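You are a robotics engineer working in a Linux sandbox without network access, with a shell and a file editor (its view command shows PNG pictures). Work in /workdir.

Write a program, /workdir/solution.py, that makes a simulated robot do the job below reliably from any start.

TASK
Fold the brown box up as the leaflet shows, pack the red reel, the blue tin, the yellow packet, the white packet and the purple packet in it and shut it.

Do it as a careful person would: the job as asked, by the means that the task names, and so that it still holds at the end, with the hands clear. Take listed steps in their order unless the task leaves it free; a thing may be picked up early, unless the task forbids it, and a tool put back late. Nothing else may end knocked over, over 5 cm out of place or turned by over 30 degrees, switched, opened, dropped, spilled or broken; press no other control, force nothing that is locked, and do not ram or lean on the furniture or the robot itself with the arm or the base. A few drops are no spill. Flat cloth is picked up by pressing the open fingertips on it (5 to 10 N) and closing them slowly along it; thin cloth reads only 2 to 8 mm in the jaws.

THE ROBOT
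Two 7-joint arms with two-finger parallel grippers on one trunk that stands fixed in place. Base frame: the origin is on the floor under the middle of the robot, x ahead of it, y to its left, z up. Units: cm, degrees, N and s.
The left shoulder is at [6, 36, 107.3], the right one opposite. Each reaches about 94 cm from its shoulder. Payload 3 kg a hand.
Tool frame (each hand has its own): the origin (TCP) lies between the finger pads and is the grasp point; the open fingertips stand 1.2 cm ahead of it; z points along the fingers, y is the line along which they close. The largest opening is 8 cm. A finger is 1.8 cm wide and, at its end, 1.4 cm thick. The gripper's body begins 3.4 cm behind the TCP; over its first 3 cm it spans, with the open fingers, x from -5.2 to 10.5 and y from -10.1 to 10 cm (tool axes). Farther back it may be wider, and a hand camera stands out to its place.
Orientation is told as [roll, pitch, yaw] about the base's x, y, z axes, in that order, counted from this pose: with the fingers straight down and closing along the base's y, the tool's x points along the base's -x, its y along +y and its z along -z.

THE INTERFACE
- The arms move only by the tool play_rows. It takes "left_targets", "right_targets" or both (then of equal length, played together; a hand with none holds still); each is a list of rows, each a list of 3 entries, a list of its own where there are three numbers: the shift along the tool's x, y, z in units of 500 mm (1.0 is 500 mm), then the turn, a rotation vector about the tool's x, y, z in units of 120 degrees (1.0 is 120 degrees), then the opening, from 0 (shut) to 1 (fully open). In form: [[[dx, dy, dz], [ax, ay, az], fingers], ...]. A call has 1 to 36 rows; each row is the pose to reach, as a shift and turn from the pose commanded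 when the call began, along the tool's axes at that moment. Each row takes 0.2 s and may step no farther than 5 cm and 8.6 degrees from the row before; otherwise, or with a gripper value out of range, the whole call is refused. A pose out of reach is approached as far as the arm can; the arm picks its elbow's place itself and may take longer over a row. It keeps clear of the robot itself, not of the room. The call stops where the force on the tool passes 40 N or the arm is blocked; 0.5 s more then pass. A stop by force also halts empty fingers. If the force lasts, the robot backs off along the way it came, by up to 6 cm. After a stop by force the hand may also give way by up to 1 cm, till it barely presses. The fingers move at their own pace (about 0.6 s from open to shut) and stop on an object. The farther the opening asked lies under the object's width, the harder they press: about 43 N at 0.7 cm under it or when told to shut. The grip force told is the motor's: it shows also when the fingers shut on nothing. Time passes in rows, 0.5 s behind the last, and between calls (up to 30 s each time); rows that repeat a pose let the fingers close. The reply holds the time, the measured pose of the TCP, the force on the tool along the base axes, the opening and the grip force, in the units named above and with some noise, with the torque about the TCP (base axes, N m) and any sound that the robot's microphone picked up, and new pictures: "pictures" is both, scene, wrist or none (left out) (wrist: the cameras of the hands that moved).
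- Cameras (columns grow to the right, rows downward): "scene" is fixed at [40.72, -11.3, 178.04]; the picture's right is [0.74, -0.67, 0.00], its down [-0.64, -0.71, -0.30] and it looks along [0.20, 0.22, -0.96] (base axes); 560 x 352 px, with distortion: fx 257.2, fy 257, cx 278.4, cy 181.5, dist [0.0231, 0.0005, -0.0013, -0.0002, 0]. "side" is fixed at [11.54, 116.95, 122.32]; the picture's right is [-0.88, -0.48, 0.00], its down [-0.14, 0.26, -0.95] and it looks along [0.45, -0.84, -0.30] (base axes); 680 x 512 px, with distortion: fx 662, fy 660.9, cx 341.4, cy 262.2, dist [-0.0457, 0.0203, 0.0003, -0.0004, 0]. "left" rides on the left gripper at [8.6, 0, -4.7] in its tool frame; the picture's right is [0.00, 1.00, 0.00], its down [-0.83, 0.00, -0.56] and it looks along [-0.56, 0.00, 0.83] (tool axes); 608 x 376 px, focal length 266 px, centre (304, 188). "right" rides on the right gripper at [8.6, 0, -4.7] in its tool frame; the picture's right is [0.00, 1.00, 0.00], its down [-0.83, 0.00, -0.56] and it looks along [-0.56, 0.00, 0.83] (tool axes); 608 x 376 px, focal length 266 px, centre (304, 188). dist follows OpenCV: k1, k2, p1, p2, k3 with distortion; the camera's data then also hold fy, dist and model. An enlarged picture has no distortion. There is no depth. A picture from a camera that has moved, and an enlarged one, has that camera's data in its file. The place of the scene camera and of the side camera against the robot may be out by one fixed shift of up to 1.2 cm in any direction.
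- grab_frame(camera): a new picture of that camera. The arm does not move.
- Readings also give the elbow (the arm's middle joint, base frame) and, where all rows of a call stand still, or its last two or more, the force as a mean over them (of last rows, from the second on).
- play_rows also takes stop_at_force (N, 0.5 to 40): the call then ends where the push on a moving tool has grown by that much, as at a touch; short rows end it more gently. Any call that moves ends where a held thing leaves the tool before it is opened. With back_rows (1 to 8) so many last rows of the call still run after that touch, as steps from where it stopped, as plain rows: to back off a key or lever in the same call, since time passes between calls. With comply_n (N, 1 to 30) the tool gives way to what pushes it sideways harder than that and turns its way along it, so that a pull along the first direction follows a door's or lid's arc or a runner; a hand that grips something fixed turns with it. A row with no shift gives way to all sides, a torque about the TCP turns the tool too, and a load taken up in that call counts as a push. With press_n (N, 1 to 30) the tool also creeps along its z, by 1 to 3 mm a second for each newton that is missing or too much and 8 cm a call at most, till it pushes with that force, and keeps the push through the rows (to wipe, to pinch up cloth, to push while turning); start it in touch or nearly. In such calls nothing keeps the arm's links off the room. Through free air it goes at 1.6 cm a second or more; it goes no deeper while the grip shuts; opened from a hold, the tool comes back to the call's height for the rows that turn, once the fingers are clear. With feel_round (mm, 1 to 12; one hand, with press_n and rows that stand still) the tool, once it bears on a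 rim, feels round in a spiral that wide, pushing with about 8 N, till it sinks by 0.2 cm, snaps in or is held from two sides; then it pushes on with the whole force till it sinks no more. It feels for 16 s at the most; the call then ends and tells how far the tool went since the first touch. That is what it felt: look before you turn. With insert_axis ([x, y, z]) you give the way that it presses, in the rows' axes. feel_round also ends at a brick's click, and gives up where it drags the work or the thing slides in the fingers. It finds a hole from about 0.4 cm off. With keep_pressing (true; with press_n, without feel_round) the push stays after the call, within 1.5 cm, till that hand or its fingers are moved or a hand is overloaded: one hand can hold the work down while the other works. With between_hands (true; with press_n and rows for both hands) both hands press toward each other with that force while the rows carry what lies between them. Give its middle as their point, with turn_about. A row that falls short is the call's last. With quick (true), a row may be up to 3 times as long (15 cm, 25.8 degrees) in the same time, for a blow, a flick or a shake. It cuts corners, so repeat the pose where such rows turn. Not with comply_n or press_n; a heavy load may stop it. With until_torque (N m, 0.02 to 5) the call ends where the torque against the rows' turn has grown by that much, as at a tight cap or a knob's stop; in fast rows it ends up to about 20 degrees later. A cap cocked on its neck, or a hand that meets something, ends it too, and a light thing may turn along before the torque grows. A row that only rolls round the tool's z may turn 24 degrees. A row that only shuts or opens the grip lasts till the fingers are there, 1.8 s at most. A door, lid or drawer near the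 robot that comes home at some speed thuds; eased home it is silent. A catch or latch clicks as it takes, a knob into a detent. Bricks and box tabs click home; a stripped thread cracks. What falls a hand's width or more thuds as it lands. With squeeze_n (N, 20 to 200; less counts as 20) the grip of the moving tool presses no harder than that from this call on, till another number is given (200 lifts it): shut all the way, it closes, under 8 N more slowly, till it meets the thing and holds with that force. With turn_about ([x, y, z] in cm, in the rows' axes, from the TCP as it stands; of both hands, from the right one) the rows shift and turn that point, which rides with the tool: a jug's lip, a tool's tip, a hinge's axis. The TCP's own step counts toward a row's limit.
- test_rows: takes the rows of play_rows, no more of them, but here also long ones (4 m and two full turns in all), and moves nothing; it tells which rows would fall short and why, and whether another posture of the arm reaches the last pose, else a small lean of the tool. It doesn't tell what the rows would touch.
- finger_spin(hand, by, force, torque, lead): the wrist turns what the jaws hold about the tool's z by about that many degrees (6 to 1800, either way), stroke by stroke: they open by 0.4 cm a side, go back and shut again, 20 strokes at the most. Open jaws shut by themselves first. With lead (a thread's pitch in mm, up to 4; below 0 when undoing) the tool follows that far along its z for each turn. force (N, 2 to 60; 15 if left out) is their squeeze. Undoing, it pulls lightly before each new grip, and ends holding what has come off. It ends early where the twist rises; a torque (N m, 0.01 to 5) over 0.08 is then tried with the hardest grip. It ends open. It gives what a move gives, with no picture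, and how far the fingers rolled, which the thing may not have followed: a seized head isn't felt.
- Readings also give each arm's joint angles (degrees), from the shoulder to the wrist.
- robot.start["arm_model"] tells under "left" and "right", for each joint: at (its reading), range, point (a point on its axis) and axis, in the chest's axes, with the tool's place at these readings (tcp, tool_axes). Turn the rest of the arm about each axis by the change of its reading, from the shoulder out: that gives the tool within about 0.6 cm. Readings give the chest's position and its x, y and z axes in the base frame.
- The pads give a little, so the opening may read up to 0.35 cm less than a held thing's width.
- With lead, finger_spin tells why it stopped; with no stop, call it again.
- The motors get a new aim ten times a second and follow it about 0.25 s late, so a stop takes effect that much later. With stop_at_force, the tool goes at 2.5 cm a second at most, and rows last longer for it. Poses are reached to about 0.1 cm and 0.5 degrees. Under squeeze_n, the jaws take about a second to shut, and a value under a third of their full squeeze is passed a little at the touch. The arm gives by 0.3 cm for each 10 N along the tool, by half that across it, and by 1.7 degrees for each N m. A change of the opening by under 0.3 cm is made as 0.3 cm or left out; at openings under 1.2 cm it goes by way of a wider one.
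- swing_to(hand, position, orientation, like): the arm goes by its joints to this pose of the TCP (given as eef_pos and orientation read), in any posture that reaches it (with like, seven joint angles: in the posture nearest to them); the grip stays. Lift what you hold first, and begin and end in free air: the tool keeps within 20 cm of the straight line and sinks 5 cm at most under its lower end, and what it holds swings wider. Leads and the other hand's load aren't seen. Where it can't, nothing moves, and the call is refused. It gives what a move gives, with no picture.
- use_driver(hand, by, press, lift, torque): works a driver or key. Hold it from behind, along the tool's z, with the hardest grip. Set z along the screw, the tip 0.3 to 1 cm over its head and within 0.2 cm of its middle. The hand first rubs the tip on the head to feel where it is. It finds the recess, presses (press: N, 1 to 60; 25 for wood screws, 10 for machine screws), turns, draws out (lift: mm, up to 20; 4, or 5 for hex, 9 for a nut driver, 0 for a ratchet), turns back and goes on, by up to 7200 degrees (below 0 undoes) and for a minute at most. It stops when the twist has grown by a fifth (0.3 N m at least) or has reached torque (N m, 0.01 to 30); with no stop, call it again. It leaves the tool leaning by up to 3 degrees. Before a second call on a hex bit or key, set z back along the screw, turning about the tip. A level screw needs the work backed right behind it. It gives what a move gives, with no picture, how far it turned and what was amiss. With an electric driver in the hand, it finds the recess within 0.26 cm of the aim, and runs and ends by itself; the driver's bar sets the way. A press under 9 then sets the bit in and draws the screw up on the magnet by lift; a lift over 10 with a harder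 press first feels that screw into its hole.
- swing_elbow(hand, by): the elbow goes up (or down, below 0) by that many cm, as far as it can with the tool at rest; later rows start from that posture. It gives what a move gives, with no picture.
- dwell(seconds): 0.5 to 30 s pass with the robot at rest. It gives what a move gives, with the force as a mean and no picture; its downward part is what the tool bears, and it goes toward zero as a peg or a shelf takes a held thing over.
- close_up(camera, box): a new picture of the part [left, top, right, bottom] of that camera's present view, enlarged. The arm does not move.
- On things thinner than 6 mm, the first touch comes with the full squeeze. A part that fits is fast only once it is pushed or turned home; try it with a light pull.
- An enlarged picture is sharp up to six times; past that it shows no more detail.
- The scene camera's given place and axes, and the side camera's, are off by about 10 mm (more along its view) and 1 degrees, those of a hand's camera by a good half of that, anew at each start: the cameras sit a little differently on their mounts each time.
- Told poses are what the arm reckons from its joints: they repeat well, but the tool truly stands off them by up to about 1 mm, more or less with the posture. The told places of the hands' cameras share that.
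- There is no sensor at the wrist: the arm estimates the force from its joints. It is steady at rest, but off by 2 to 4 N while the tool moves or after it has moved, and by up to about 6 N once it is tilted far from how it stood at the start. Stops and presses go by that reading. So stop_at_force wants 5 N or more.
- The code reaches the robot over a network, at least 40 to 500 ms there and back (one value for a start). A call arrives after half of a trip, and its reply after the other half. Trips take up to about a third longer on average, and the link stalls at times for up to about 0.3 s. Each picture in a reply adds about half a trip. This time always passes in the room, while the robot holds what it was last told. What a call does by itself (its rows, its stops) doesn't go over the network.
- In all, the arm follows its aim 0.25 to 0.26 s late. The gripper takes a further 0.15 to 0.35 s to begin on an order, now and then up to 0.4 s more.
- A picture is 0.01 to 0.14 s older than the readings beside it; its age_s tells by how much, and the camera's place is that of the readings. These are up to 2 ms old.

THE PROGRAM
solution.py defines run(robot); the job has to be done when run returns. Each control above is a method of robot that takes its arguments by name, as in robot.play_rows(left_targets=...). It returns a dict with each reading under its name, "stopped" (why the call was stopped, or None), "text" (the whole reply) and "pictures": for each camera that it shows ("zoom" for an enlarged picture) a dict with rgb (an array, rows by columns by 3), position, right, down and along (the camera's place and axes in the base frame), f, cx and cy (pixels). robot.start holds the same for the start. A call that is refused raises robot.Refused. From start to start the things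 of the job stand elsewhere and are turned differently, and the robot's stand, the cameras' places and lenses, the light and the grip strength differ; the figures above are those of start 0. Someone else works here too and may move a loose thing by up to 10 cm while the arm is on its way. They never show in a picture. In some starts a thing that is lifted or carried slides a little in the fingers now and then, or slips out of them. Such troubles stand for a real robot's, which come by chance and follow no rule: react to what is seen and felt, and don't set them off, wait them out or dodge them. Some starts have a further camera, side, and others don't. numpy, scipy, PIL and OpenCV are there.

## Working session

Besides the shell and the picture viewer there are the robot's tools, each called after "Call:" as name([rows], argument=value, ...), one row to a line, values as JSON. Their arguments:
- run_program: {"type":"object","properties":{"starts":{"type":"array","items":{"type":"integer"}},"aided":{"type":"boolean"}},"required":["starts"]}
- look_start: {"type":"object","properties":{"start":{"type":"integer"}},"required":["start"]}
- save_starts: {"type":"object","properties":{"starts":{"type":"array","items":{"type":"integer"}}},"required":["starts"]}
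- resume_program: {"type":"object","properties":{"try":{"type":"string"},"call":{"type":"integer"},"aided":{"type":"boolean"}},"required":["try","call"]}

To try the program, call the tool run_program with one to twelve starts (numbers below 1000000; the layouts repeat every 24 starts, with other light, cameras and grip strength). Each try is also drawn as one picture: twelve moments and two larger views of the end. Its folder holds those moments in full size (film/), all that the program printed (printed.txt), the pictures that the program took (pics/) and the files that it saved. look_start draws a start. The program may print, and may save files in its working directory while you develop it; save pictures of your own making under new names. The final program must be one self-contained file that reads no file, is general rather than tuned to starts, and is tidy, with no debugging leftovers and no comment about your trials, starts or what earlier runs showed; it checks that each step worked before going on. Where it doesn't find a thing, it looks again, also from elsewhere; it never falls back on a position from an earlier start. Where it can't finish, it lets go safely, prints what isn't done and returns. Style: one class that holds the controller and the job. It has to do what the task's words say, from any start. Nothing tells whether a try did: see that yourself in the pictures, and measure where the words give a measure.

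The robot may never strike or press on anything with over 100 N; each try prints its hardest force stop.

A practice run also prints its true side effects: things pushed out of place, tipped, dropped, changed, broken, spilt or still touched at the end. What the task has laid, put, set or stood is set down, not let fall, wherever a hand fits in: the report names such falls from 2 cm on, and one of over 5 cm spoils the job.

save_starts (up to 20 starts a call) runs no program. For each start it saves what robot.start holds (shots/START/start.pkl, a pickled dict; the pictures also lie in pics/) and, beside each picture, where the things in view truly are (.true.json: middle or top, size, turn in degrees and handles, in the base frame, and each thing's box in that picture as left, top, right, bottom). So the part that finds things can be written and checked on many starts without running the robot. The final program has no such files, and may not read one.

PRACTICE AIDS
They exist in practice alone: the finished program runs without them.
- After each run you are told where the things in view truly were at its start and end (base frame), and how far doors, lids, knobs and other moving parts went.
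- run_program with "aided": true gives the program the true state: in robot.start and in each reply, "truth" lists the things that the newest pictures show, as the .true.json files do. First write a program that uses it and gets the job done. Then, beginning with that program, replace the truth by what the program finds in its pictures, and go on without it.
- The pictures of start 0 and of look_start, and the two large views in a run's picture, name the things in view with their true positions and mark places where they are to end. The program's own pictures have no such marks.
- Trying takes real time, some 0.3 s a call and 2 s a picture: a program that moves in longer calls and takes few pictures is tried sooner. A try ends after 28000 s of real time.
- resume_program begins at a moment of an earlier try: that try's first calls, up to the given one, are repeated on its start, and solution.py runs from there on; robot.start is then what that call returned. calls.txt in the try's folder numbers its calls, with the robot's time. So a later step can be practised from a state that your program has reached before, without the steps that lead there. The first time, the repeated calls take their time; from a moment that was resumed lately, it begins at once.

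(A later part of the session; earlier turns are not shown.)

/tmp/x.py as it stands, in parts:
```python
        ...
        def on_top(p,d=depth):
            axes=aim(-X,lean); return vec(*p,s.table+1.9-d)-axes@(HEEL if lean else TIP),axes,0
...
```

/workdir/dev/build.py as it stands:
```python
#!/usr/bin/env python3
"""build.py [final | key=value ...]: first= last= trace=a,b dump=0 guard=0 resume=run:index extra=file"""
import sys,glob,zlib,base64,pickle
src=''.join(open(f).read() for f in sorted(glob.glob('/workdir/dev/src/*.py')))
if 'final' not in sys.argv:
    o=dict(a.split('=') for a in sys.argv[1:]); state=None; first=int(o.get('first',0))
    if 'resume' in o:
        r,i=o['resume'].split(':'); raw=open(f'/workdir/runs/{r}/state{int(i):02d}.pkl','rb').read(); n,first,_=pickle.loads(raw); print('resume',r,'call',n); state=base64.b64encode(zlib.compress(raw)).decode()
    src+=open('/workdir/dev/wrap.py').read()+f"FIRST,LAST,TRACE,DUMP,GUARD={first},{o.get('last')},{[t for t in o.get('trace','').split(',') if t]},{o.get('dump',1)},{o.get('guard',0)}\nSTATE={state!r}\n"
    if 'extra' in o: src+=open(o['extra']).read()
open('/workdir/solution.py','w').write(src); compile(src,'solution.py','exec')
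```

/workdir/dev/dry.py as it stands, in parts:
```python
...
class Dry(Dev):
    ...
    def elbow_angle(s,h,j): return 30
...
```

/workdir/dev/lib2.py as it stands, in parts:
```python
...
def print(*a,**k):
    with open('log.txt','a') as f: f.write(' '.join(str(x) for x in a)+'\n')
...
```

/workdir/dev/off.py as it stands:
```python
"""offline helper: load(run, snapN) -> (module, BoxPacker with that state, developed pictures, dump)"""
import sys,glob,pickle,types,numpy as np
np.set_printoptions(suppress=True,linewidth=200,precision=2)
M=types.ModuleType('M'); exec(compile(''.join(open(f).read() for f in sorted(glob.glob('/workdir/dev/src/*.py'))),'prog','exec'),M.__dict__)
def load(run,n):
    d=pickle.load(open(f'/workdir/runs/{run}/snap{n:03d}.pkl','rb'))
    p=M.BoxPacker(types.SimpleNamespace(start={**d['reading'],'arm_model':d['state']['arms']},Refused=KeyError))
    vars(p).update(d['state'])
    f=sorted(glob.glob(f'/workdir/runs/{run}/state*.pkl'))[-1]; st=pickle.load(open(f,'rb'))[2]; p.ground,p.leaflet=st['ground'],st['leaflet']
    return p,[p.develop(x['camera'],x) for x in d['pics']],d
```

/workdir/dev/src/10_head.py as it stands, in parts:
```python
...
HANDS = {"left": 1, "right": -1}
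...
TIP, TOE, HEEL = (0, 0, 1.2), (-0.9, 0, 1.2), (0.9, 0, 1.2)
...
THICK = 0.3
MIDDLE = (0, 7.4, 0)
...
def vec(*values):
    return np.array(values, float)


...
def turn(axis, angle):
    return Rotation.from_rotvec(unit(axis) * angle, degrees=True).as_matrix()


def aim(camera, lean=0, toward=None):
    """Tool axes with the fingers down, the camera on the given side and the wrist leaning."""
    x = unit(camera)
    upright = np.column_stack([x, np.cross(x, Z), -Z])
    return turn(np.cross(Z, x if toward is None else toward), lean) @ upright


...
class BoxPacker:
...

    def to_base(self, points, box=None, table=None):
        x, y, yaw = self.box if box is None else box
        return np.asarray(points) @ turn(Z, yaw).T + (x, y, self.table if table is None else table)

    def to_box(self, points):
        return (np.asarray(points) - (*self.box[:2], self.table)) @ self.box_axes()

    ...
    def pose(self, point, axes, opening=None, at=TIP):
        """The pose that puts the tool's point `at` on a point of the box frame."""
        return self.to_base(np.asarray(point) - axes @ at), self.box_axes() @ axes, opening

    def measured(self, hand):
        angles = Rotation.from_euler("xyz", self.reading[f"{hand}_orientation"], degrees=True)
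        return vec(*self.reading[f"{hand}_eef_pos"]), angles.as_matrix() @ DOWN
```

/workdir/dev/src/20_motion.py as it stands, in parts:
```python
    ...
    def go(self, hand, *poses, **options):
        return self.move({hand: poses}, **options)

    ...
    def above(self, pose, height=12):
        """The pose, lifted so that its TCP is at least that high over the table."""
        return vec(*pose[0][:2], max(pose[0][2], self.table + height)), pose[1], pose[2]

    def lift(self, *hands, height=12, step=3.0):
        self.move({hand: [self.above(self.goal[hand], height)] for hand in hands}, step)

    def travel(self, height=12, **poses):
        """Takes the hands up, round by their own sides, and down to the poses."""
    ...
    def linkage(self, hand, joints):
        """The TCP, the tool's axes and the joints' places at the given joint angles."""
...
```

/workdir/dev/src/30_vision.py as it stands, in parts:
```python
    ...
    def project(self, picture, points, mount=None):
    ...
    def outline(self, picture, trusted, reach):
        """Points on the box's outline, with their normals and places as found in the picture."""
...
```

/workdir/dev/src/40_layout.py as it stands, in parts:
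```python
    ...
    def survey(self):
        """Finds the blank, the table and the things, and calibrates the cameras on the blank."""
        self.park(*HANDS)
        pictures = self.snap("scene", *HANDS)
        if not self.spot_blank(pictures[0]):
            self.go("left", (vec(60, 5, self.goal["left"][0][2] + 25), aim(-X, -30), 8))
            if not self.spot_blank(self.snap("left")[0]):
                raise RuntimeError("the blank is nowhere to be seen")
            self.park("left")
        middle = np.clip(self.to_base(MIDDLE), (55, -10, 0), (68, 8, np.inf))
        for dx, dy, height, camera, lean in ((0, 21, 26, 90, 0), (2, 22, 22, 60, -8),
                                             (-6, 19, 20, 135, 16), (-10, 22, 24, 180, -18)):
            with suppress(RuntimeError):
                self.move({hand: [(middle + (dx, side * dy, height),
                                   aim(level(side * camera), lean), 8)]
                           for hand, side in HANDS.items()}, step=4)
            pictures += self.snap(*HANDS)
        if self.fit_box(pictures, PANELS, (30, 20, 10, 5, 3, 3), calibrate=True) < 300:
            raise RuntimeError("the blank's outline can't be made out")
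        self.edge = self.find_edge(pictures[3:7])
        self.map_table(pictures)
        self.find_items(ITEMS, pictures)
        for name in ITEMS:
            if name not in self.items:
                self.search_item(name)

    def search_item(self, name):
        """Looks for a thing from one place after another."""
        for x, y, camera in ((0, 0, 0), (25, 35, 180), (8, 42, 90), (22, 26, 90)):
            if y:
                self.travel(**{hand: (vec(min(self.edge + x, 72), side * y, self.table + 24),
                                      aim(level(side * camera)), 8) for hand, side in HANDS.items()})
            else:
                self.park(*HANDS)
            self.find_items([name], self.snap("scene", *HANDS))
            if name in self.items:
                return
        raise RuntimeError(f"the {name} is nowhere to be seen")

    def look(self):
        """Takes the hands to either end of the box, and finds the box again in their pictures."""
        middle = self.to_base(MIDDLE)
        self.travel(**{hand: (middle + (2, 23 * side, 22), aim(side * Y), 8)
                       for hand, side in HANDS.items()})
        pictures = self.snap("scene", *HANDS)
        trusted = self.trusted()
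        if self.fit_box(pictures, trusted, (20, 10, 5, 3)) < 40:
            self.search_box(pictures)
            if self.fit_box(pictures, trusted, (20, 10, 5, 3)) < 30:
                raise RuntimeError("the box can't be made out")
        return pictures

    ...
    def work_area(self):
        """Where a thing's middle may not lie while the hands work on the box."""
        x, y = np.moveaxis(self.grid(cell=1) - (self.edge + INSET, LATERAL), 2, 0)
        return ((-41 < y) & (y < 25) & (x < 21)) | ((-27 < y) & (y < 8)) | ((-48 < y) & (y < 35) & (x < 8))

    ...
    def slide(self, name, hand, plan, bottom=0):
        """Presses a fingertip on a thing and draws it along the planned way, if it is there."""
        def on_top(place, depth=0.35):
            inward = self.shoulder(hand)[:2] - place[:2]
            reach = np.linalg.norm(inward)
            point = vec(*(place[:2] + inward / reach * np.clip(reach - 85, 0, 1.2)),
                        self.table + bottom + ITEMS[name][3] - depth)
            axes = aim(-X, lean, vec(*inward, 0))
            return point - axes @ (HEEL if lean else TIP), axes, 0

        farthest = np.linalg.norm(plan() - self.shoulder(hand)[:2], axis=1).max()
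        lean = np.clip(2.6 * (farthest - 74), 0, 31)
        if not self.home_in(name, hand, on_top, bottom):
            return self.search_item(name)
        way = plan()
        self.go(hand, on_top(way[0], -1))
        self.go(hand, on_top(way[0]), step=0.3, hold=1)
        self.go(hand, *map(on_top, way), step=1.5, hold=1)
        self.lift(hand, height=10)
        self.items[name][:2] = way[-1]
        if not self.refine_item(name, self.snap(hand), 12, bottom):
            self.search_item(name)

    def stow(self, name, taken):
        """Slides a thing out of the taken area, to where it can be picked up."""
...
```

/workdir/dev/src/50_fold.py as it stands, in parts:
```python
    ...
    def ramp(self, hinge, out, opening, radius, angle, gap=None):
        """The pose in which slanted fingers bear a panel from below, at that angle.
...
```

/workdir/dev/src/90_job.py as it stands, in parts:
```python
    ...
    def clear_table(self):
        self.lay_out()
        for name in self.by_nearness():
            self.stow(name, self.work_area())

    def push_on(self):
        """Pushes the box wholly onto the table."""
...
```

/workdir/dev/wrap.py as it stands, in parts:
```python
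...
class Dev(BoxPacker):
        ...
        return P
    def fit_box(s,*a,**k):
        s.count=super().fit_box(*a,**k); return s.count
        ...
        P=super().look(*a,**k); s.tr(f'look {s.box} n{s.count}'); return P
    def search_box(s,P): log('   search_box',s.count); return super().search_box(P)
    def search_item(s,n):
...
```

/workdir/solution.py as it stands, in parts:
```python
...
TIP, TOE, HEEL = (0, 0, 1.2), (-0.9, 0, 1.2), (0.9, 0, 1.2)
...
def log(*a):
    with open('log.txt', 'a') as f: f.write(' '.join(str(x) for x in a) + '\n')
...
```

View /tmp/a.png

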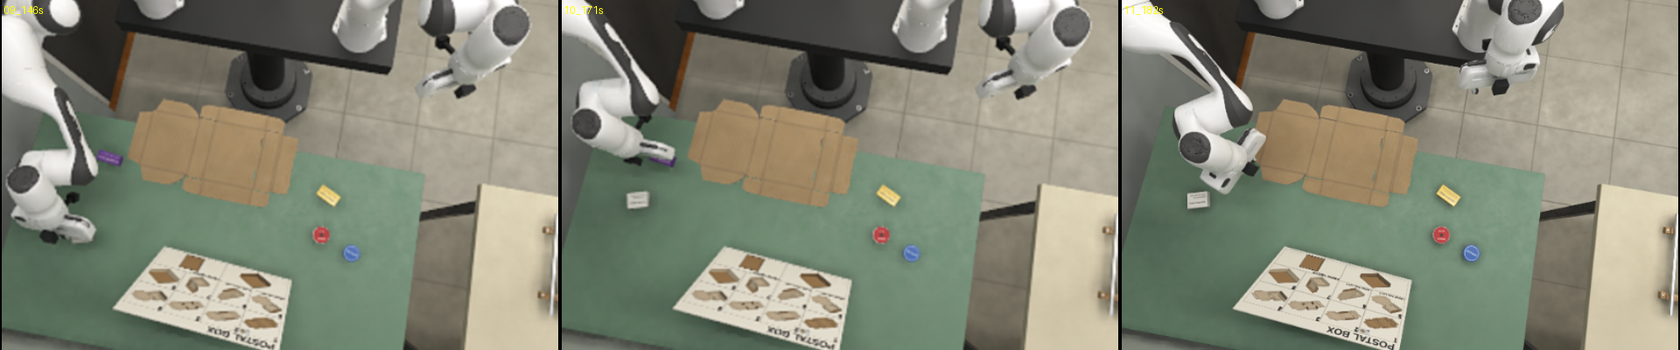

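```bash
cd /workdir; cat > dev/sub.py <<'E'
import glob
def sub(old,new,count=1):
    hits=[f for f in sorted(glob.glob('/workdir/dev/src/*.py')) if old in open(f).read()]
    assert len(hits)==1 and (count==0 or open(hits[0]).read().count(old)==count),(old[:60],hits)
    s=open(hits[0]).read(); open(hits[0],'w').write(s.replace(old,new))
def cut(start,end,new):
    """replace from `start` up to (not including) `end`"""
    hits=[f for f in sorted(glob.glob('/workdir/dev/src/*.py')) if start in open(f).read()]
    assert len(hits)==1,(start,hits)
    s=open(hits[0]).read(); i=s.index(start); j=s.index(end,i+1) if end else len(s); open(hits[0],'w').write(s[:i]+new+s[j:])
E
cd dev; python3 - <<'E'
from sub import *
cut('    def to_base(','    def to_box(','''    def to_base(self, points, box=None):
        x, y, yaw = self.box if box is None else box
        return np.asarray(points) @ turn(Z, yaw).T + (x, y, self.table)

''')
cut('    def fit_box(','    def search_box(','''    def fit_box(self, pictures, trusted, reaches=(20, 10, 5, 3), calibrate=False):
        """Fits the box's place to its outline; returns how many points agree with the fit.

        To calibrate, the cameras' places on their mounts are fitted too.
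        """
        cameras = sorted({p["camera"] for p in pictures}) if calibrate else []
        spread = np.ravel([[1.0 if camera == "scene" else 0.5] * 6 for camera in cameras])

        def misses(values):
            mounts = {**self.mounts, **dict(zip(cameras, values[3:].reshape(-1, 6)))}
            out = [0.5 * values[3:] / spread]
            for picture, (points, normals, found) in zip(pictures, marks):
                pixels = self.project(picture, self.to_base(points, values[:3]),
                                      mounts[picture["camera"]])
                out.append(np.sum(normals * (pixels - found), axis=1))
            return np.concatenate(out)

        for reach in reaches:
            marks = [self.outline(picture, trusted, reach) for picture in pictures]
            if sum(len(mark[0]) for mark in marks) < 20:
                return 0
            start = np.concatenate([self.box, *(self.mounts[camera] for camera in cameras)])
            result = least_squares(misses, start, loss="cauchy", f_scale=reach / 5, max_nfev=25)
            self.box = result.x[:3]
            self.mounts.update(zip(cameras, result.x[3:].reshape(-1, 6)))
        return int(np.sum(np.abs(result.fun) < 1.0))

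''')
sub('self.fit_box(pictures, trusted, (20, 10, 5, 3))','self.fit_box(pictures, trusted)',2)
sub('''        middle = np.clip(self.to_base(MIDDLE), (55''','''        self.feel_table()
        middle = np.clip(self.to_base(MIDDLE), (55''')
sub('''    def search_item(self, name):''','''    def feel_table(self):
        """Touches the blank's floor, which gives the table's height exactly."""
        hand = "left" if self.box[1] > 0 else "right"
        axes = aim(HANDS[hand] * Y) @ turn(Z, self.box[2])
        self.travel(**{hand: self.pose(5 * Z, axes, 0)})
        if not self.go(hand, self.pose(-5 * Z, axes), step=0.4, stop_at_force=8):
            raise RuntimeError("the table can't be felt")
        self.table = self.measured(hand)[0][2] - TIP[2] - THICK
        self.lift(hand)

    def search_item(self, name):''')
sub('def on_top(place, depth=0.35):','def on_top(place, depth=0.25):')
sub('self.go(hand, *map(on_top, way), step=1.5, hold=1)','self.go(hand, *map(on_top, way), step=0.3, hold=1, stop_at_force=20)')
sub('''            self.stow(name, self.work_area())
''','''            self.stow(name, self.work_area())
        self.look()
''')
from off import *
a=M.aim(M.Y)@M.turn(M.Z,170); print(M.turn(M.Z,170)@a)
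E
cd ..; python3 dev/build.py last=9 trace=bend_far,crease guard=1
```

```text
[[-0.  1.  0.]
 [ 1. -0.  0.]
 [ 0.  0. -1.]]
```

Call:
run_program(starts=[9,18], aided=true)

```text
start 9: the program ran to its end; ended at 297 s after 130 calls; force stops 0; side effects: none; picture: runs/052_start9/film.png
truly, at the start (base frame, cm): brown box middle [66.5, 3.1, 74.1], turned 153.0 degrees; red reel middle [76.9, 34.7, 74.9], turned -82.0 degrees; brown box inside top [66.4, 2.9, 74.3], turned 153.0 degrees; blue tin middle [93.0, 42.9, 74.9], turned 72.0 degrees; yellow packet middle [64.1, 34.8, 74.9], turned -116.0 degrees; white packet middle [90.7, -40.4, 74.8], turned -73.0 degrees; purple packet middle [64.8, -38.2, 74.9], turned -97.0 degrees; brown box left lid wing middle [66.8, -22.3, 74.1], turned to 0.0 degrees (shut 90.0, open 0.0); brown box lid middle [56.5, -16.6, 74.1], turned to -0.0 degrees (shut 90.0, open 0.0); brown box lid flap middle [51.8, -25.9, 74.1], turned to 0.0 degrees (shut 90.0, open 0.0); brown box left back ear middle [72.8, -12.7, 74.1], turned to 0.0 degrees (shut 90.0, open 0.0); brown box back wall middle [61.3, -7.0, 74.1], turned to -0.0 degrees (shut 90.0, open 0.0); brown box right lid wing middle [45.8, -11.6, 74.1], turned to 0.0 degrees (shut 90.0, open 0.0); brown box right back ear middle [50.0, -1.1, 74.1], turned to 0.0 degrees (shut 90.0, open 0.0); brown box left side middle [77.9, -2.7, 74.1], turned to 0.0 degrees (shut 90.0, open 0.0); brown box right side middle [55.0, 8.9, 74.1], turned to 0.0 degrees (shut 90.0, open 0.0)
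truly, at the end (base frame, cm): brown box middle [56.1, 1.9, 74.2], turned 180.0 degrees; red reel middle [76.9, 34.7, 74.9], turned -82.0 degrees; brown box inside top [56.1, 1.7, 74.3], turned 180.0 degrees; blue tin middle [80.9, 45.0, 74.9], turned 72.0 degrees; yellow packet middle [64.1, 34.8, 74.9], turned -116.0 degrees; white packet middle [80.4, -44.7, 74.8], turned -73.0 degrees; purple packet middle [65.4, -40.5, 74.9], turned -97.0 degrees; brown box wall top middle [56.2, 16.2, 74.2], turned to 0.0 degrees (shut 90.0, open 0.0); brown box inner wall middle [56.2, 19.2, 74.2], turned to -0.0 degrees (shut 90.0, open 0.0); brown box lid flap middle [55.9, -30.6, 74.2], turned to 0.0 degrees (shut 90.0, open 0.0); brown box front wall middle [56.2, 13.2, 74.2], turned to 0.0 degrees (shut 90.0, open 0.0); brown box lid middle [55.9, -20.2, 74.1], turned to 0.0 degrees (shut 90.0, open 0.0); brown box left front ear middle [68.9, 13.1, 74.8], turned to 0.0 degrees (shut 90.0, open 0.0); brown box left lid wing middle [67.7, -20.6, 74.2], turned to 1.4 degrees (shut 90.0, open 0.0); brown box right front ear middle [43.4, 13.2, 74.2], turned to 0.0 degrees (shut 90.0, open 0.0); brown box right lid wing middle [44.2, -20.5, 74.1], turned to -0.0 degrees (shut 90.0, open 0.0)
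truly, parts that move: brown box left lid wing turns from 90 (shut) to 0 (open) degrees: 0 at the start, 0 to 4.3 on the way, 1.4 at the end; brown box lid turns from 90 (shut) to 0 (open) degrees: -0 at the start, -0 to -0 on the way, 0 at the end; brown box lid flap turns from 90 (shut) to 0 (open) degrees: 0 at the start, 0 to 0 on the way, 0 at the end; brown box left back ear turns from 90 (shut) to 0 (open) degrees: 0 at the start, 0 to 0.3 on the way, 0.3 at the end; brown box back wall turns from 90 (shut) to 0 (open) degrees: -0 at the start, -0 to 10.2 on the way, -0 at the end; brown box right lid wing turns from 90 (shut) to 0 (open) degrees: 0 at the start, 0 to 0 on the way, -0 at the end; brown box right back ear turns from 90 (shut) to 0 (open) degrees: 0 at the start, 0 to 0 on the way, 0 at the end; brown box left side turns from 90 (shut) to 0 (open) degrees: 0 at the start, 0 to 35.9 on the way, 13.4 at the end
Stopped: dev: far side at 13.4. Not done: fold the far side, fold the near side, fold the far front ear, fold the near front ear, fold the far back ear, fold the near back ear

start 18: the program ran to its end; ended at 174 s after 84 calls; force stops 0; side effects: none; picture: runs/052_start18/film.png
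truly, at the start (base frame, cm): brown box middle [62.7, -2.3, 74.1], turned 174.0 degrees; red reel middle [55.1, 31.9, 74.9], turned 101.0 degrees; brown box inside top [62.7, -2.5, 74.3], turned 174.0 degrees; blue tin middle [82.2, 17.5, 74.9], turned 138.0 degrees; yellow packet middle [85.5, 4.7, 74.9], turned -98.0 degrees; white packet middle [63.6, -46.1, 74.8], turned -78.0 degrees; purple packet middle [74.8, -43.0, 74.9], turned 38.0 degrees; brown box lid middle [60.4, -24.3, 74.1], turned to 0.0 degrees (shut 90.0, open 0.0); brown box inner wall middle [64.5, 14.8, 74.1], turned to -0.0 degrees (shut 90.0, open 0.0); brown box wall top middle [64.2, 11.9, 74.1], turned to -0.0 degrees (shut 90.0, open 0.0); brown box front wall middle [63.8, 9.0, 74.1], turned to -0.0 degrees (shut 90.0, open 0.0); brown box lid flap middle [59.3, -34.6, 74.1], turned to 0.0 degrees (shut 90.0, open 0.0); brown box right front ear middle [51.1, 10.2, 74.1], turned to -0.0 degrees (shut 90.0, open 0.0); brown box back wall middle [61.5, -13.6, 74.1], turned to -0.0 degrees (shut 90.0, open 0.0); brown box right lid wing middle [48.7, -23.5, 74.1], turned to 0.0 degrees (shut 90.0, open 0.0); brown box left lid wing middle [72.1, -25.9, 74.1], turned to 0.0 degrees (shut 90.0, open 0.0)
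truly, at the end (base frame, cm): brown box middle [50.9, 1.9, 74.2], turned 180.0 degrees; red reel middle [60.4, 29.3, 74.9], turned 101.0 degrees; brown box inside top [50.9, 1.7, 74.3], turned 180.0 degrees; blue tin middle [78.9, 16.8, 74.9], turned 138.0 degrees; yellow packet middle [74.2, 24.8, 74.9], turned -95.0 degrees; white packet middle [63.6, -46.1, 74.8], turned -78.0 degrees; purple packet middle [74.8, -43.0, 74.9], turned 38.0 degrees; brown box left back ear middle [63.7, -9.4, 74.2], turned to 0.0 degrees (shut 90.0, open 0.0); brown box left side middle [63.8, 1.8, 74.2], turned to 0.0 degrees (shut 90.0, open 0.0); brown box right side middle [38.1, 2.0, 74.2], turned to 0.0 degrees (shut 90.0, open 0.0); brown box right front ear middle [38.2, 13.3, 74.2], turned to 0.0 degrees (shut 90.0, open 0.0); brown box back wall middle [50.9, -9.4, 74.2], turned to -0.0 degrees (shut 90.0, open 0.0); brown box right back ear middle [38.1, -9.2, 74.2], turned to 0.0 degrees (shut 90.0, open 0.0); brown box left lid wing middle [62.5, -20.6, 74.2], turned to 0.1 degrees (shut 90.0, open 0.0); brown box left front ear middle [63.8, 13.1, 74.2], turned to 0.0 degrees (shut 90.0, open 0.0); brown box front wall middle [51.0, 13.2, 74.2], turned to 0.0 degrees (shut 90.0, open 0.0)
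truly, parts that move: brown box lid turns from 90 (shut) to 0 (open) degrees: 0 at the start, 0 to 0 on the way, 0 at the end; brown box inner wall turns from 90 (shut) to 0 (open) degrees: -0 at the start, -0 to -0 on the way, 0 at the end; brown box wall top turns from 90 (shut) to 0 (open) degrees: -0 at the start, -0 to -0 on the way, 0 at the end; brown box front wall turns from 90 (shut) to 0 (open) degrees: -0 at the start, -0 to -0 on the way, 0 at the end; brown box lid flap turns from 90 (shut) to 0 (open) degrees: 0 at the start, 0 to 0 on the way, 0 at the end; brown box right front ear turns from 90 (shut) to 0 (open) degrees: -0 at the start, -0 to -0 on the way, 0 at the end; brown box back wall turns from 90 (shut) to 0 (open) degrees: -0 at the start, -0 to -0 on the way, -0 at the end; brown box right lid wing turns from 90 (shut) to 0 (open) degrees: 0 at the start, 0 to 0 on the way, 0 at the end
Stopped: a pose is out of reach. Not done: fold the far side, fold the far side, fold the near side, fold the far front ear, fold the near front ear, fold the far back ear, fold the near back ear
```

```bash
cd /workdir; grep -v "home_in\|slide " runs/052_start9/log.txt | cut -c1-200; echo; cut -c1-200 runs/052_start18/log.txt; cat dev/s1.py
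```

```text
== 0 find the blank and the things (call 0, t 0)
   #10 ! survey/survey/feel_table: stopped in row 10 (left hand): the force on the tool changed by as much as was asked; the commanded pose now lies on the row's line, as far along as the tool got
  #23 t41 survey [ 66.63   3.15 152.98] table 74.08 edge 51.26 n1742 [66.5, 3.1, 74.2] 153.0 0 
   w[ 91. -40. 105.] p[ 65. -38.  90.] b[93. 43.  0.] r[77. 35.  0.] y[64. 35. 60.]
== 1 lay the blank out (call 23, t 41)
  #34 t74 look [ 57.29   2.3  175.93] n515 [57.2, 2.2, 74.2] 176.0 0 
  #43 t90 look [ 56.23   2.1  178.65] n515 [56.2, 2.0, 74.2] 179.0 0 
  #52 t106 look [ 56.01   2.01 179.58] n515 [55.9, 1.9, 74.2] 180.0 0 
  #87 t206 look [ 55.99   2.01 179.65] n527 [55.9, 1.9, 74.2] 180.0 0 
== 2 fold the far side (call 87, t 206)
  #92 t220 r[-13.9   4.9   0.4] F[ 5.  4. 12.] w3.1 [56.0, 2.0, 74.2] 180.0 0 
  #94 t228 l[ 3.2 -1.1 21. ] F[ 4. -3. -4.] w3.1 [60.9, 2.0, 84.4] 180.0 56 BaWa=10 lLiWi=4 lSi=36 rSi=5
  #96 t233  [60.9, 2.0, 84.3] 180.0 56 
  #98 t237 l[13.4 -1.   9.6] F[ 1.  0. -1.] w3.1 [56.9, 2.1, 78.4] 180.0 24 BaWa=5 lSi=22 rSi=3
  #100 t241 l[15.5 -1.  -2.1] F[ 2. -2.  0.] w3.1 r[-13.9   4.9   0.4] F[-2.  2.  3.] w3.1 [56.1, 2.0, 75.5] 180.0 8 BaWa=1 lLiWi=3 lSi=8 rSi=1
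  #102 t243 r[-13.8   4.9   2.5] F[ 2.  1. -1.] w3.1 [56.0, 2.0, 74.2] 180.0 0 BaWa=-0 lLiWi=1 lSi=13
  #104 t247 l[17.9 -1.  11. ] F[ 2. -3. -3.] w3.1 r[-13.8   4.9  10.8] F[ 1.  2. -2.] w3.1 [56.0, 2.0, 74.2] 180.0 0 
  #109 t255 look [ 56.11   2.09 179.41] n414 [56.0, 2.0, 74.2] 180.0 0 
== 3 fold the far side (call 109, t 255)
  #113 t265 l[2.5 1.1 0.3] F[ 6. -7. 23.] w7.8 [56.0, 1.9, 74.1] 180.0 0 
  #115 t271 r[-7.5  4.9  2.6] F[ 2.  1. -0.] w3.2 [56.1, 1.9, 74.1] 180.0 0 
  #117 t278  [56.1, 1.9, 74.1] 180.0 0 
  #119 t281 r[-13.1   5.    3.9] F[ 1. -0. -1.] w3.2 [56.1, 1.9, 74.1] 180.0 0 
  #121 t284 l[ 2.5  1.  10.8] F[ 1. -2. -2.] w7.8 r[-14.2   4.9  10.8] F[ 1.  1. -2.] w3.2 [56.1, 1.9, 74.2] 180.0 0 
  #125 t289 look [ 56.19   2.   179.48] n417 [56.1, 1.9, 74.2] 180.0 0 
  #125 WITHDRAW dev: far side at 13.4 ['work', 'f', 'fold']
  #126 t289  [56.1, 1.9, 74.2] 180.0 0 
END call 130 t 297

== 0 find the blank and the things (call 0, t 0)
   #10 ! survey/survey/feel_table: stopped in row 16 (right hand): the force on the tool changed by as much as was asked; the commanded pose now lies on the row's line, as far along as the tool got
  #23 t35 survey [ 62.79  -2.22 174.04] table 74.04 edge 46.20 n1811 [62.7, -2.3, 74.2] 174.0 0 
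   w[ 64. -46. 105.] b[82. 18.  0.] y[86.  5. 90.] p[ 75. -43.  45.] r[55. 32.  0.]
== 1 lay the blank out (call 23, t 35)
  #34 t63 look [ 51.58   1.97 178.53] n533 [51.5, 1.9, 74.2] 179.0 0 
  #43 t77 look [ 50.99   2.01 179.55] n521 [50.9, 1.9, 74.2] 180.0 0 
   #47 home_in red reel True [55.25 32.    0.  ] [55.1, 31.9, 74.9] 101.0 0
   #52 slide red reel True [60.58 29.43  0.  ] [60.4, 29.3, 74.9] 101.0 0
   #56 home_in blue tin True [82.3 17.7  0. ] [82.2, 17.5, 74.9] 138.0 0
   #61 slide blue tin True [78.97 16.93  0.  ] [78.9, 16.8, 74.9] 138.0 0
   #65 home_in yellow packet True [85.55  4.75 82.  ] [85.5, 4.7, 74.9] -98.0 0
   #73 slide yellow packet True [74.18 24.88 84.  ] [74.2, 24.8, 74.9] -95.0 0
  #78 t164 look [ 50.99   2.   179.55] n536 [50.9, 1.9, 74.2] 180.0 0 
== 2 fold the far side (call 78, t 164)
   #79 ! bend_far/travel: left hand out of reach, approached as far as the arm can: row 15 (row 15: joint 7 at its end (1 is at the shoulder); short by 1.6 cm and 4.0 degrees)
  #79 WITHDRAW a pose is out of reach ['f', 'fold', 'fold', 'bend_far', 'travel', 'move']
  #80 t168  [50.9, 1.9, 74.2] 180.0 0 
END call 84 t 174
C=(-.9,0,1.2)
class Flap:
    """hinge through h (box frame), panel pointing along out when flat"""
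    def __init__(s,d,h,out,r,lean=35): s.d,s.h,s.out,s.r,s.lean=d,V(*h),out,r,lean
    def at(s,th,off=None,r=None,w=8,lean=None):
        e=cos(th)*s.out+sin(th)*Z; n=sin(th)*s.out-cos(th)*Z; lean=s.lean if lean is None else lean
        if th>180-lean: return s.d.P(s.h+((r or s.r)-1.8+min(1,(th-180+lean)/12))*e+.15*n,aim(s.out,s.out,lean),w,(.9,0,1.2))
        if off is None: off=.8*np.tan(np.radians(np.clip(90-lean-th,0,60)))
        return s.d.P(s.h+(r or s.r)*e+(.15+off)*n,aim(s.out,s.out,lean),w,C)
    def arc(s,a,b,**k): return [s.at(t,**k) for t in np.linspace(a,b,int(abs(b-a)/8)+2)[1:]]
def press(d,h,p,R,depth,w=8):
    d.go(h,d.P(V(*p[:2],.3-depth+.9*abs(R[2,0])),R,w),step=.4,hold=1)
def reverse_far(d):
    RH=aim(-X); hp=d.P((-12,0,.3),RH,8); f=Flap(d,(-10.15,0,.15),X,24.8)
    q=f.at(0,1.4,27)
    d.play([d.up('left'),d.over(q),q,f.at(0,1.4)],[d.up('right'),d.over(hp),d.over(hp,2.2)])
    press(d,'right',(-12,0),RH,.7); d.st('right')
    for a,b in((0,25),(25,50)):
        d.go('left',*f.arc(a,b),step=1.5,hold=1); d.st('left',b,C); d.st('right'); d.tr()
    d.zoom('side',d.W([0,5,8]),70)
    d.go('left',*f.arc(50,0),f.at(0,1.6),f.at(0,1.6,27),step=1.5)
    d.play([d.over(q)],[d.over(hp,2.2),d.over(hp)]); d.tr('pre'); d.boxtruth()
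def side(d,push,hold,sx,t0):
    out=sx*X; RH=aim(-out); f=Flap(d,(10.15*sx,0,.15),out,4.5)
    hp=d.P(-3*out+.3*Z,RH,8)
    if t0: a=d.P(17*out+1.2*Z,aim(out,out,35),8,C); b=d.P(14.6*out+1.2*Z,aim(out,out,35),8,C)
    else: a=f.at(0,1.4,7); b=f.at(0,1.4)
    d.play(**{push:[d.up(push),d.over(a),d.over(a,4),a],hold:[d.up(hold),d.over(hp),d.over(hp,2.2)]})
    press(d,hold,-3*out,RH,1.0); d.st(hold)
    d.go(push,b,*f.arc(t0,141),step=.7,hold=1); d.st(push,141,C); d.st(hold); d.tr()
    d.r.dwell(seconds=5); d.n+=1
    d.go(push,*f.arc(141,65),step=1.2)
    d.play(**{push:[f.at(65,r=7),d.over(f.at(65,r=7))],hold:[d.over(hp,2.2),d.over(hp)]}); d.tr('off'); d.boxtruth()
```

```bash
cd /workdir/dev; cat >> off.py <<'E'
from scipy.optimize import least_squares
from scipy.spatial.transform import Rotation
def ik(p,h,pose,elbow,seed=None):
    def m(q):
        t,R,_=p.linkage(h,q); return [*(t-pose[0]),*(Rotation.from_matrix(R@pose[1].T).as_rotvec(degrees=True)/2),(p.elbow_angle(h,q)-elbow)/10]
    k=M.HANDS[h]; r=least_squares(m,seed if seed is not None else [-40,40,70 if h=='left' else 70,120,-45,50,60]); return r.x,r.cost
E
python3 - <<'E'
from off import *
import glob
n=len(glob.glob('/workdir/runs/052_start18/snap*.pkl'))
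p,P,d=load('052_start18',n)
for h in M.HANDS: print(h,p.arms[h]['range'],d['reading'][h+'_joint angles'],p.elbow_angle(h,d['reading'][h+'_joint angles']),d['reading'][h+'_eef_pos'],d['reading'][h+'_orientation'])
r=p.ramp(M.vec(-10.15,-1,.15),M.X,3,24.8+2.5,0,1.4)
for pose in(p.above(r),r):
  print(pose[0]); q=None
  for e in(-20,0,15,30,45,60):
    q,c=ik(p,'left',pose,e,q); print(e,q.round(),round(c,3))
E
```

```text
left [[-164.0, 164.0], [-99.0, 99.0], [-164.0, 164.0], [6.0, 174.0], [-164.0, 164.0], [-33.0, 179.0], [-209.0, 119.0]] [-63.8, 22.2, 86.3, 133.2, -29.8, 49.6, -47.2] 22.745339224815382 [52.87, 17.69, 96.02] [-0.2, 0.2, -90.0]
right [[-164.0, 164.0], [-99.0, 99.0], [-164.0, 164.0], [6.0, 174.0], [-164.0, 164.0], [-33.0, 179.0], [-209.0, 119.0]] [-85.3, 30.2, 95.6, 137.7, -39.0, 52.9, -52.9] 30.966559781934485 [52.9, -28.4, 96.13] [0.1, 0.1, 90.2]
[32.43  3.15 86.04]
-20 [-45. -20.  98. 154. -74.   9. 130.] 0.0
0 [-126.   -3.  180.  153.  -88.   27.  135.] 0.0
15 [-204.  -15.  258.  153.  -94.   41.  135.] 0.0
30 [-211.  -30.  264.  153.  -99.   54.  133.] 0.0
45 [-213.  -45.  266.  154. -105.   68.  130.] 0.0
60 [-214.  -60.  267.  155. -110.   81.  127.] 0.0
[32.43  3.15 73.11]
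-20 [ -89.  -35.  146.  139. -112.   13.  175.] 0.0
0 [-125.  -28.  180.  142. -112.   30.  163.] 0.0
15 [-155.  -32.  208.  143. -114.   43.  157.] 0.0
30 [-176.  -41.  226.  145. -118.   55.  150.] 0.0
45 [-189.  -52.  237.  146. -122.   67.  144.] 0.0
60 [-199.  -65.  242.  148. -128.   78.  137.] 0.0
```

```bash
cd /workdir/dev; cat s5.py | head -50; python3 - <<'E'
from off import *
import glob
n=len(glob.glob('/workdir/runs/052_start18/snap*.pkl'))
p,P,d=load('052_start18',n)
for bx in(51,56):
  p.box=M.vec(bx,2,180)
  for name,pose in(('bend',p.ramp(M.vec(-10.15,-1,.15),M.X,3,24.8+2.5,0,1.4)),('wing',p.ramp(M.vec(9.7,23.8,.15),M.X,3,6.2,0,1.4))):
    print(name,pose[0]); q=None
    for e in(-60,-40,-20,0,30):
      q,c=ik(p,'left',pose,e,q); print('  ',e,q.round(),round(c,3))
E
```

```text
def crease(d,push,hold,sx,hx,y,wide,top,w,hl,name):
    """sx=-1: far flap (see-saw), +1: near flap (overhang)"""
    out=sx*X; RH=aim(-out,-out,12); f=Flap(d,(hx*sx,y,.15),out,wide-.8); hp=V(hl,y,.3)
    if sx<0:
        t0=np.degrees(np.arcsin(1.6/(wide-.8))); b=f.at(t0,w=w); a=(b[0]+d.B@out*2.5,b[1],w)
        sp=V(hx+wide-1.8,y,.3)
        d.transit(**{push:d.over(a,4),hold:d.over(d.P(sp,RH,w),2.2)})
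        d.play(**{hold:[d.P(sp-1.25*Z,RH,w)],push:[a]},step=.5,hold=1); d.tr('seesaw')
        d.go(push,b,step=.6,hold=1); d.zoom('side',d.W([0,y,4]),50)
        d.go(hold,d.P(sp+1.0*Z,RH,w),d.P(hp+2.2*Z,RH,w),step=1.2); d.tr('rest on finger')
    else:
        t0=0; a=f.at(0,1.4,wide+1.7,w); b=f.at(0,1.4,w=w)
        d.transit(**{push:d.over(a,4),hold:d.over(d.P(hp,RH,w),2.2)})
    press(d,hold,hp,RH,.9,w); d.st(hold); d.tr('held')
    d.go(push,*([a] if sx>0 else []),b,*f.arc(t0,top,w=w),step=.7,hold=1); d.st(push,top,C); d.st(hold); d.tr()
    d.r.dwell(seconds=5); d.n+=1
    e=top*.5-8
    d.go(push,*f.arc(top,e,w=w),step=1.2)
    d.play(**{push:[f.at(e,r=wide+2,w=w),d.over(f.at(e,r=wide+2,w=w))],hold:[d.over(d.P(hp,RH,w),2.2),d.over(d.P(hp,RH,w))]}); d.tr('off'); d.boxtruth()
def flap(d,push,hold,top):
    f=Flap(d,(7.3,30.25,.15),Y,3.75); a=f.at(0,1.4,6.3,0); RH=aim(-Y); hp=V(-1,23.5,.3)
    d.transit(**{push:d.over(a,4),hold:d.over(d.P(hp,RH,8),2.2)})
    press(d,hold,hp,RH,.9); d.st(hold)
    d.go(push,a,f.at(0,1.4,w=0),*f.arc(0,top,w=0),step=.7,hold=1); d.st(push,top,C); d.st(hold); d.tr()
    d.r.dwell(seconds=5); d.n+=1; e=top*.5-8
    d.go(push,*f.arc(top,e,w=0),step=1.2)
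    d.play(**{push:[f.at(e,r=6.5,w=0),d.over(f.at(e,r=6.5,w=0))],hold:[d.over(d.P(hp,RH,8),2.2),d.over(d.P(hp,RH,8))]}); d.tr('off'); d.boxtruth()
    d.zoom('side',d.W([0,12,4]),55)
bend [32.42  3.   73.11]
   -60 [ 115.   55.  -52.  128. -138.   -7.  219.] 1.824
   -40 [ 113.   53.  -49.  127. -149.   -6.  229.] 0.001
   -20 [  91.   35.  -34.  139. -111.   13.  175.] 0.0
   0 [  55.   28.   -0.  141. -111.   30.  163.] 0.0
   30 [   4.   41.   46.  144. -117.   55.  151.] 0.0
wing [ 33.67 -21.8   73.11]
   -60 [126.  78. -56. 105.  52.  26.  53.] 0.0
   -40 [112.  62. -43. 109.   8.  16.  81.] 0.0
   -20 [ 91.  51. -25. 107. -42.  22. 115.] 0.0
   0 [ 68.  47.  -0. 104. -68.  35. 128.] 0.0
   30 [ 38.  55.  36. 103. -92.  56. 132.] 0.0
bend [37.42  3.   73.11]
   -60 [ 105.   55.  -49.  122. -147.   -6.  223.] 2.27
   -40 [ 104.   54.  -47.  122. -156.   -5.  232.] 0.03
   -20 [  83.   37.  -33.  133. -115.   11.  173.] 0.0
   0 [  49.   30.   -0.  137. -113.   28.  159.] 0.0
   30 [   1.   42.   45.  140. -119.   52.  145.] 0.0
wing [ 38.67 -21.8   73.11]
   -60 [119.  79. -55. 101.  53.  25.  49.] 0.0
   -40 [106.  64. -43. 105.   9.  15.  76.] 0.0
   -20 [ 86.  53. -24. 103. -42.  21. 111.] 0.0
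   0 [ 64.  49.  -0. 100. -68.  34. 124.] 0.0
   30 [ 35.  57.  35.  99. -93.  54. 127.] 0.0
```

```bash
cd /workdir; cat > /tmp/x.py <<'E'
def MAIN(s):
    def rep(t,h='left'):
        r=s.reading; log(t,r[h+'_eef_pos'],r[h+'_orientation'],r[h+'_joint angles'],round(s.elbow_angle(h,r[h+'_joint angles'])),r[h+" joints allow a turn about the tool's z of"])
    home=s.goal['left']; s.go('right',(vec(45,-45,100),None,None))
    for bx,by,yaw,lean in((56,2,0,35),(53,2,0,35),(51,2,0,35),(50,2,0,30),(50,5,0,35),(50,2,-15,35)):
        p=vec(bx-17.15,by+1,s.table-1.4); R=turn(Z,yaw)@aim(-X,lean); pose=(p-R@TOE,R,3)
        try:
            s.travel(left=s.above(pose)); rep(('up',bx,by,yaw,lean)); s.go('left',pose); rep('   down')
        except RuntimeError: rep(('X',bx,by,yaw,lean))
        s.travel(left=home); rep('   home')
E
python3 dev/build.py resume=052_start18:2 extra=/tmp/x.py; sed -i 's/^    home=s.goal\[.left.\]/    s.box[1]=2; home=s.goal["left"]/' solution.py; sed -i 's/p=vec(bx-17.15,by+1,s.table-1.4)/p=vec(bx-17.15,by+1,s.table+2.5)/' solution.py
```

```text
resume 052_start18 call 78
```

Call:
resume_program(try="052_start18", call=78)

```text
start 18: the program ran to its end; ended at 264 s after 29 calls; force stops 0; side effects: none; picture: runs/053_start18/film.png
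truly, at the start (base frame, cm): brown box middle [62.7, -2.3, 74.1], turned 174.0 degrees; red reel middle [55.1, 31.9, 74.9], turned 101.0 degrees; brown box inside top [62.7, -2.5, 74.3], turned 174.0 degrees; blue tin middle [82.2, 17.5, 74.9], turned 138.0 degrees; yellow packet middle [85.5, 4.7, 74.9], turned -98.0 degrees; white packet middle [63.6, -46.1, 74.8], turned -78.0 degrees; purple packet middle [74.8, -43.0, 74.9], turned 38.0 degrees; brown box lid middle [60.4, -24.3, 74.1], turned to 0.0 degrees (shut 90.0, open 0.0); brown box inner wall middle [64.5, 14.8, 74.1], turned to -0.0 degrees (shut 90.0, open 0.0); brown box wall top middle [64.2, 11.9, 74.1], turned to -0.0 degrees (shut 90.0, open 0.0); brown box front wall middle [63.8, 9.0, 74.1], turned to -0.0 degrees (shut 90.0, open 0.0); brown box lid flap middle [59.3, -34.6, 74.1], turned to 0.0 degrees (shut 90.0, open 0.0); brown box right front ear middle [51.1, 10.2, 74.1], turned to -0.0 degrees (shut 90.0, open 0.0); brown box back wall middle [61.5, -13.6, 74.1], turned to -0.0 degrees (shut 90.0, open 0.0); brown box right lid wing middle [48.7, -23.5, 74.1], turned to 0.0 degrees (shut 90.0, open 0.0); brown box left lid wing middle [72.1, -25.9, 74.1], turned to 0.0 degrees (shut 90.0, open 0.0)
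truly, at the end (base frame, cm): brown box middle [50.9, 1.9, 74.2], turned 180.0 degrees; red reel middle [60.4, 29.3, 74.9], turned 101.0 degrees; brown box inside top [50.9, 1.7, 74.3], turned 180.0 degrees; blue tin middle [78.9, 16.8, 74.9], turned 138.0 degrees; yellow packet middle [74.2, 24.8, 74.9], turned -95.0 degrees; white packet middle [63.6, -46.1, 74.8], turned -78.0 degrees; purple packet middle [74.8, -43.0, 74.9], turned 38.0 degrees; brown box wall top middle [51.0, 16.2, 74.2], turned to 0.0 degrees (shut 90.0, open 0.0); brown box inner wall middle [51.1, 19.2, 74.2], turned to 0.0 degrees (shut 90.0, open 0.0); brown box front wall middle [51.0, 13.2, 74.2], turned to 0.0 degrees (shut 90.0, open 0.0); brown box left front ear middle [63.8, 13.1, 74.2], turned to 0.0 degrees (shut 90.0, open 0.0); brown box right front ear middle [38.2, 13.3, 74.2], turned to 0.0 degrees (shut 90.0, open 0.0); brown box left side middle [63.8, 1.8, 74.2], turned to 0.0 degrees (shut 90.0, open 0.0); brown box lid flap middle [50.7, -30.6, 74.2], turned to 0.0 degrees (shut 90.0, open 0.0); brown box right side middle [38.1, 2.0, 74.2], turned to 0.0 degrees (shut 90.0, open 0.0); brown box back wall middle [50.9, -9.4, 74.2], turned to -0.0 degrees (shut 90.0, open 0.0)
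truly, parts that move: brown box lid turns from 90 (shut) to 0 (open) degrees: 0 at the start, 0 to 0 on the way, 0 at the end; brown box inner wall turns from 90 (shut) to 0 (open) degrees: -0 at the start, -0 to -0 on the way, 0 at the end; brown box wall top turns from 90 (shut) to 0 (open) degrees: -0 at the start, -0 to -0 on the way, 0 at the end; brown box front wall turns from 90 (shut) to 0 (open) degrees: -0 at the start, -0 to -0 on the way, 0 at the end; brown box lid flap turns from 90 (shut) to 0 (open) degrees: 0 at the start, 0 to 0 on the way, 0 at the end; brown box right front ear turns from 90 (shut) to 0 (open) degrees: -0 at the start, -0 to -0 on the way, 0 at the end; brown box back wall turns from 90 (shut) to 0 (open) degrees: -0 at the start, -0 to -0 on the way, -0 at the end; brown box right lid wing turns from 90 (shut) to 0 (open) degrees: 0 at the start, 0 to 0 on the way, 0 at the end
```

```bash
cd /workdir; cat runs/053_start18/log.txt | cut -c1-220
```

```text
('up', 56, 2, 0, 35) [37.47, 2.83, 85.9] [0.0, -35.1, -0.1] [-37.3, 72.9, 85.2, 150.8, -117.8, 87.9, 117.6] 73 [340.0, -110.0]
   down [37.43, 3.03, 77.01] [0.0, -35.1, -0.1] [-34.1, 82.9, 71.3, 147.8, -133.8, 90.1, 118.7] 81 [350.0, -10.0]
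   home [52.73, 17.73, 96.16] [-0.6, 0.2, -90.0] [-64.6, 28.7, 88.0, 132.5, -36.7, 53.4, -42.5] 29 [190.0, -140.0]
('up', 53, 2, 0, 35) [34.59, 2.96, 85.99] [-0.1, -35.3, 0.0] [133.3, 29.6, -81.0, 154.6, -58.5, 0.5, 117.3] -29 [340.0, -100.0]
   down [34.42, 3.08, 77.01] [0.2, -34.8, 0.0] [120.9, 49.8, -60.3, 152.9, -31.4, -15.2, 107.3] -45 [360.0, -120.0]
   home [52.83, 17.64, 96.0] [-0.2, 0.1, -90.1] [-64.2, 27.9, 87.5, 132.6, -36.2, 52.3, -42.9] 29 [180.0, -180.0]
   #92 ! travel: left hand out of reach, approached as far as the arm can: row 15 (row 15: joint 7 at its end (1 is at the shoulder); short by 1.5 cm and 4.0 degrees)
('X', 51, 2, 0, 35) [34.17, 5.69, 87.09] [4.8, -31.1, -8.8] [-92.8, -0.2, 139.7, 155.0, -84.2, 22.5, 118.7] 0 [320.0, 0.0]
   home [52.95, 17.62, 96.09] [-0.1, 0.2, -89.9] [-64.1, 28.6, 87.6, 132.4, -37.0, 52.9, -42.2] 29 [180.0, -180.0]
('up', 50, 2, 0, 30) [31.52, 2.95, 86.13] [0.0, -30.3, -0.1] [-41.9, -18.5, 96.3, 156.6, -58.7, 8.0, 114.9] -18 [330.0, -100.0]
   down [31.38, 2.96, 77.06] [-0.1, -29.9, 0.2] [-59.7, -42.6, 121.2, 154.8, -34.5, -12.2, 107.6] -38 [360.0, -120.0]
   home [52.81, 17.75, 96.03] [-0.4, 0.3, -90.0] [-64.3, 28.4, 87.6, 132.5, -36.7, 53.0, -42.5] 29 [140.0, -180.0]
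   #101 ! travel: left hand out of reach, approached as far as the arm can: row 15 (row 15: joint 3, 7 at its end (1 is at the shoulder); short by 1.7 cm and 5.0 degrees)
('X', 50, 5, 0, 35) [33.55, 8.44, 87.23] [5.6, -30.8, -10.4] [-118.4, 3.5, 162.3, 159.1, -88.3, 22.3, 118.5] 1 [320.0, 0.0]
   home [52.94, 17.77, 96.03] [-0.1, 0.1, -90.1] [-63.0, 17.1, 85.0, 133.7, -23.6, 47.4, -51.9] 17 [180.0, -180.0]
('up', 50, 2, -15, 35) [31.54, 3.37, 86.01] [0.2, -34.8, -15.3] [-39.6, 49.7, 86.9, 158.1, -114.4, 63.4, 118.7] 50 [340.0, -20.0]
   down [31.53, 3.38, 77.02] [0.2, -34.8, -15.3] [-32.8, 71.9, 68.7, 155.1, -135.6, 78.2, 117.4] 71 [360.0, -20.0]
   home [52.88, 17.71, 95.96] [0.0, 0.2, -90.3] [-64.2, 28.6, 87.5, 132.6, -37.2, 52.6, -42.5] 29 [190.0, -180.0]
END call 107 t 264
```

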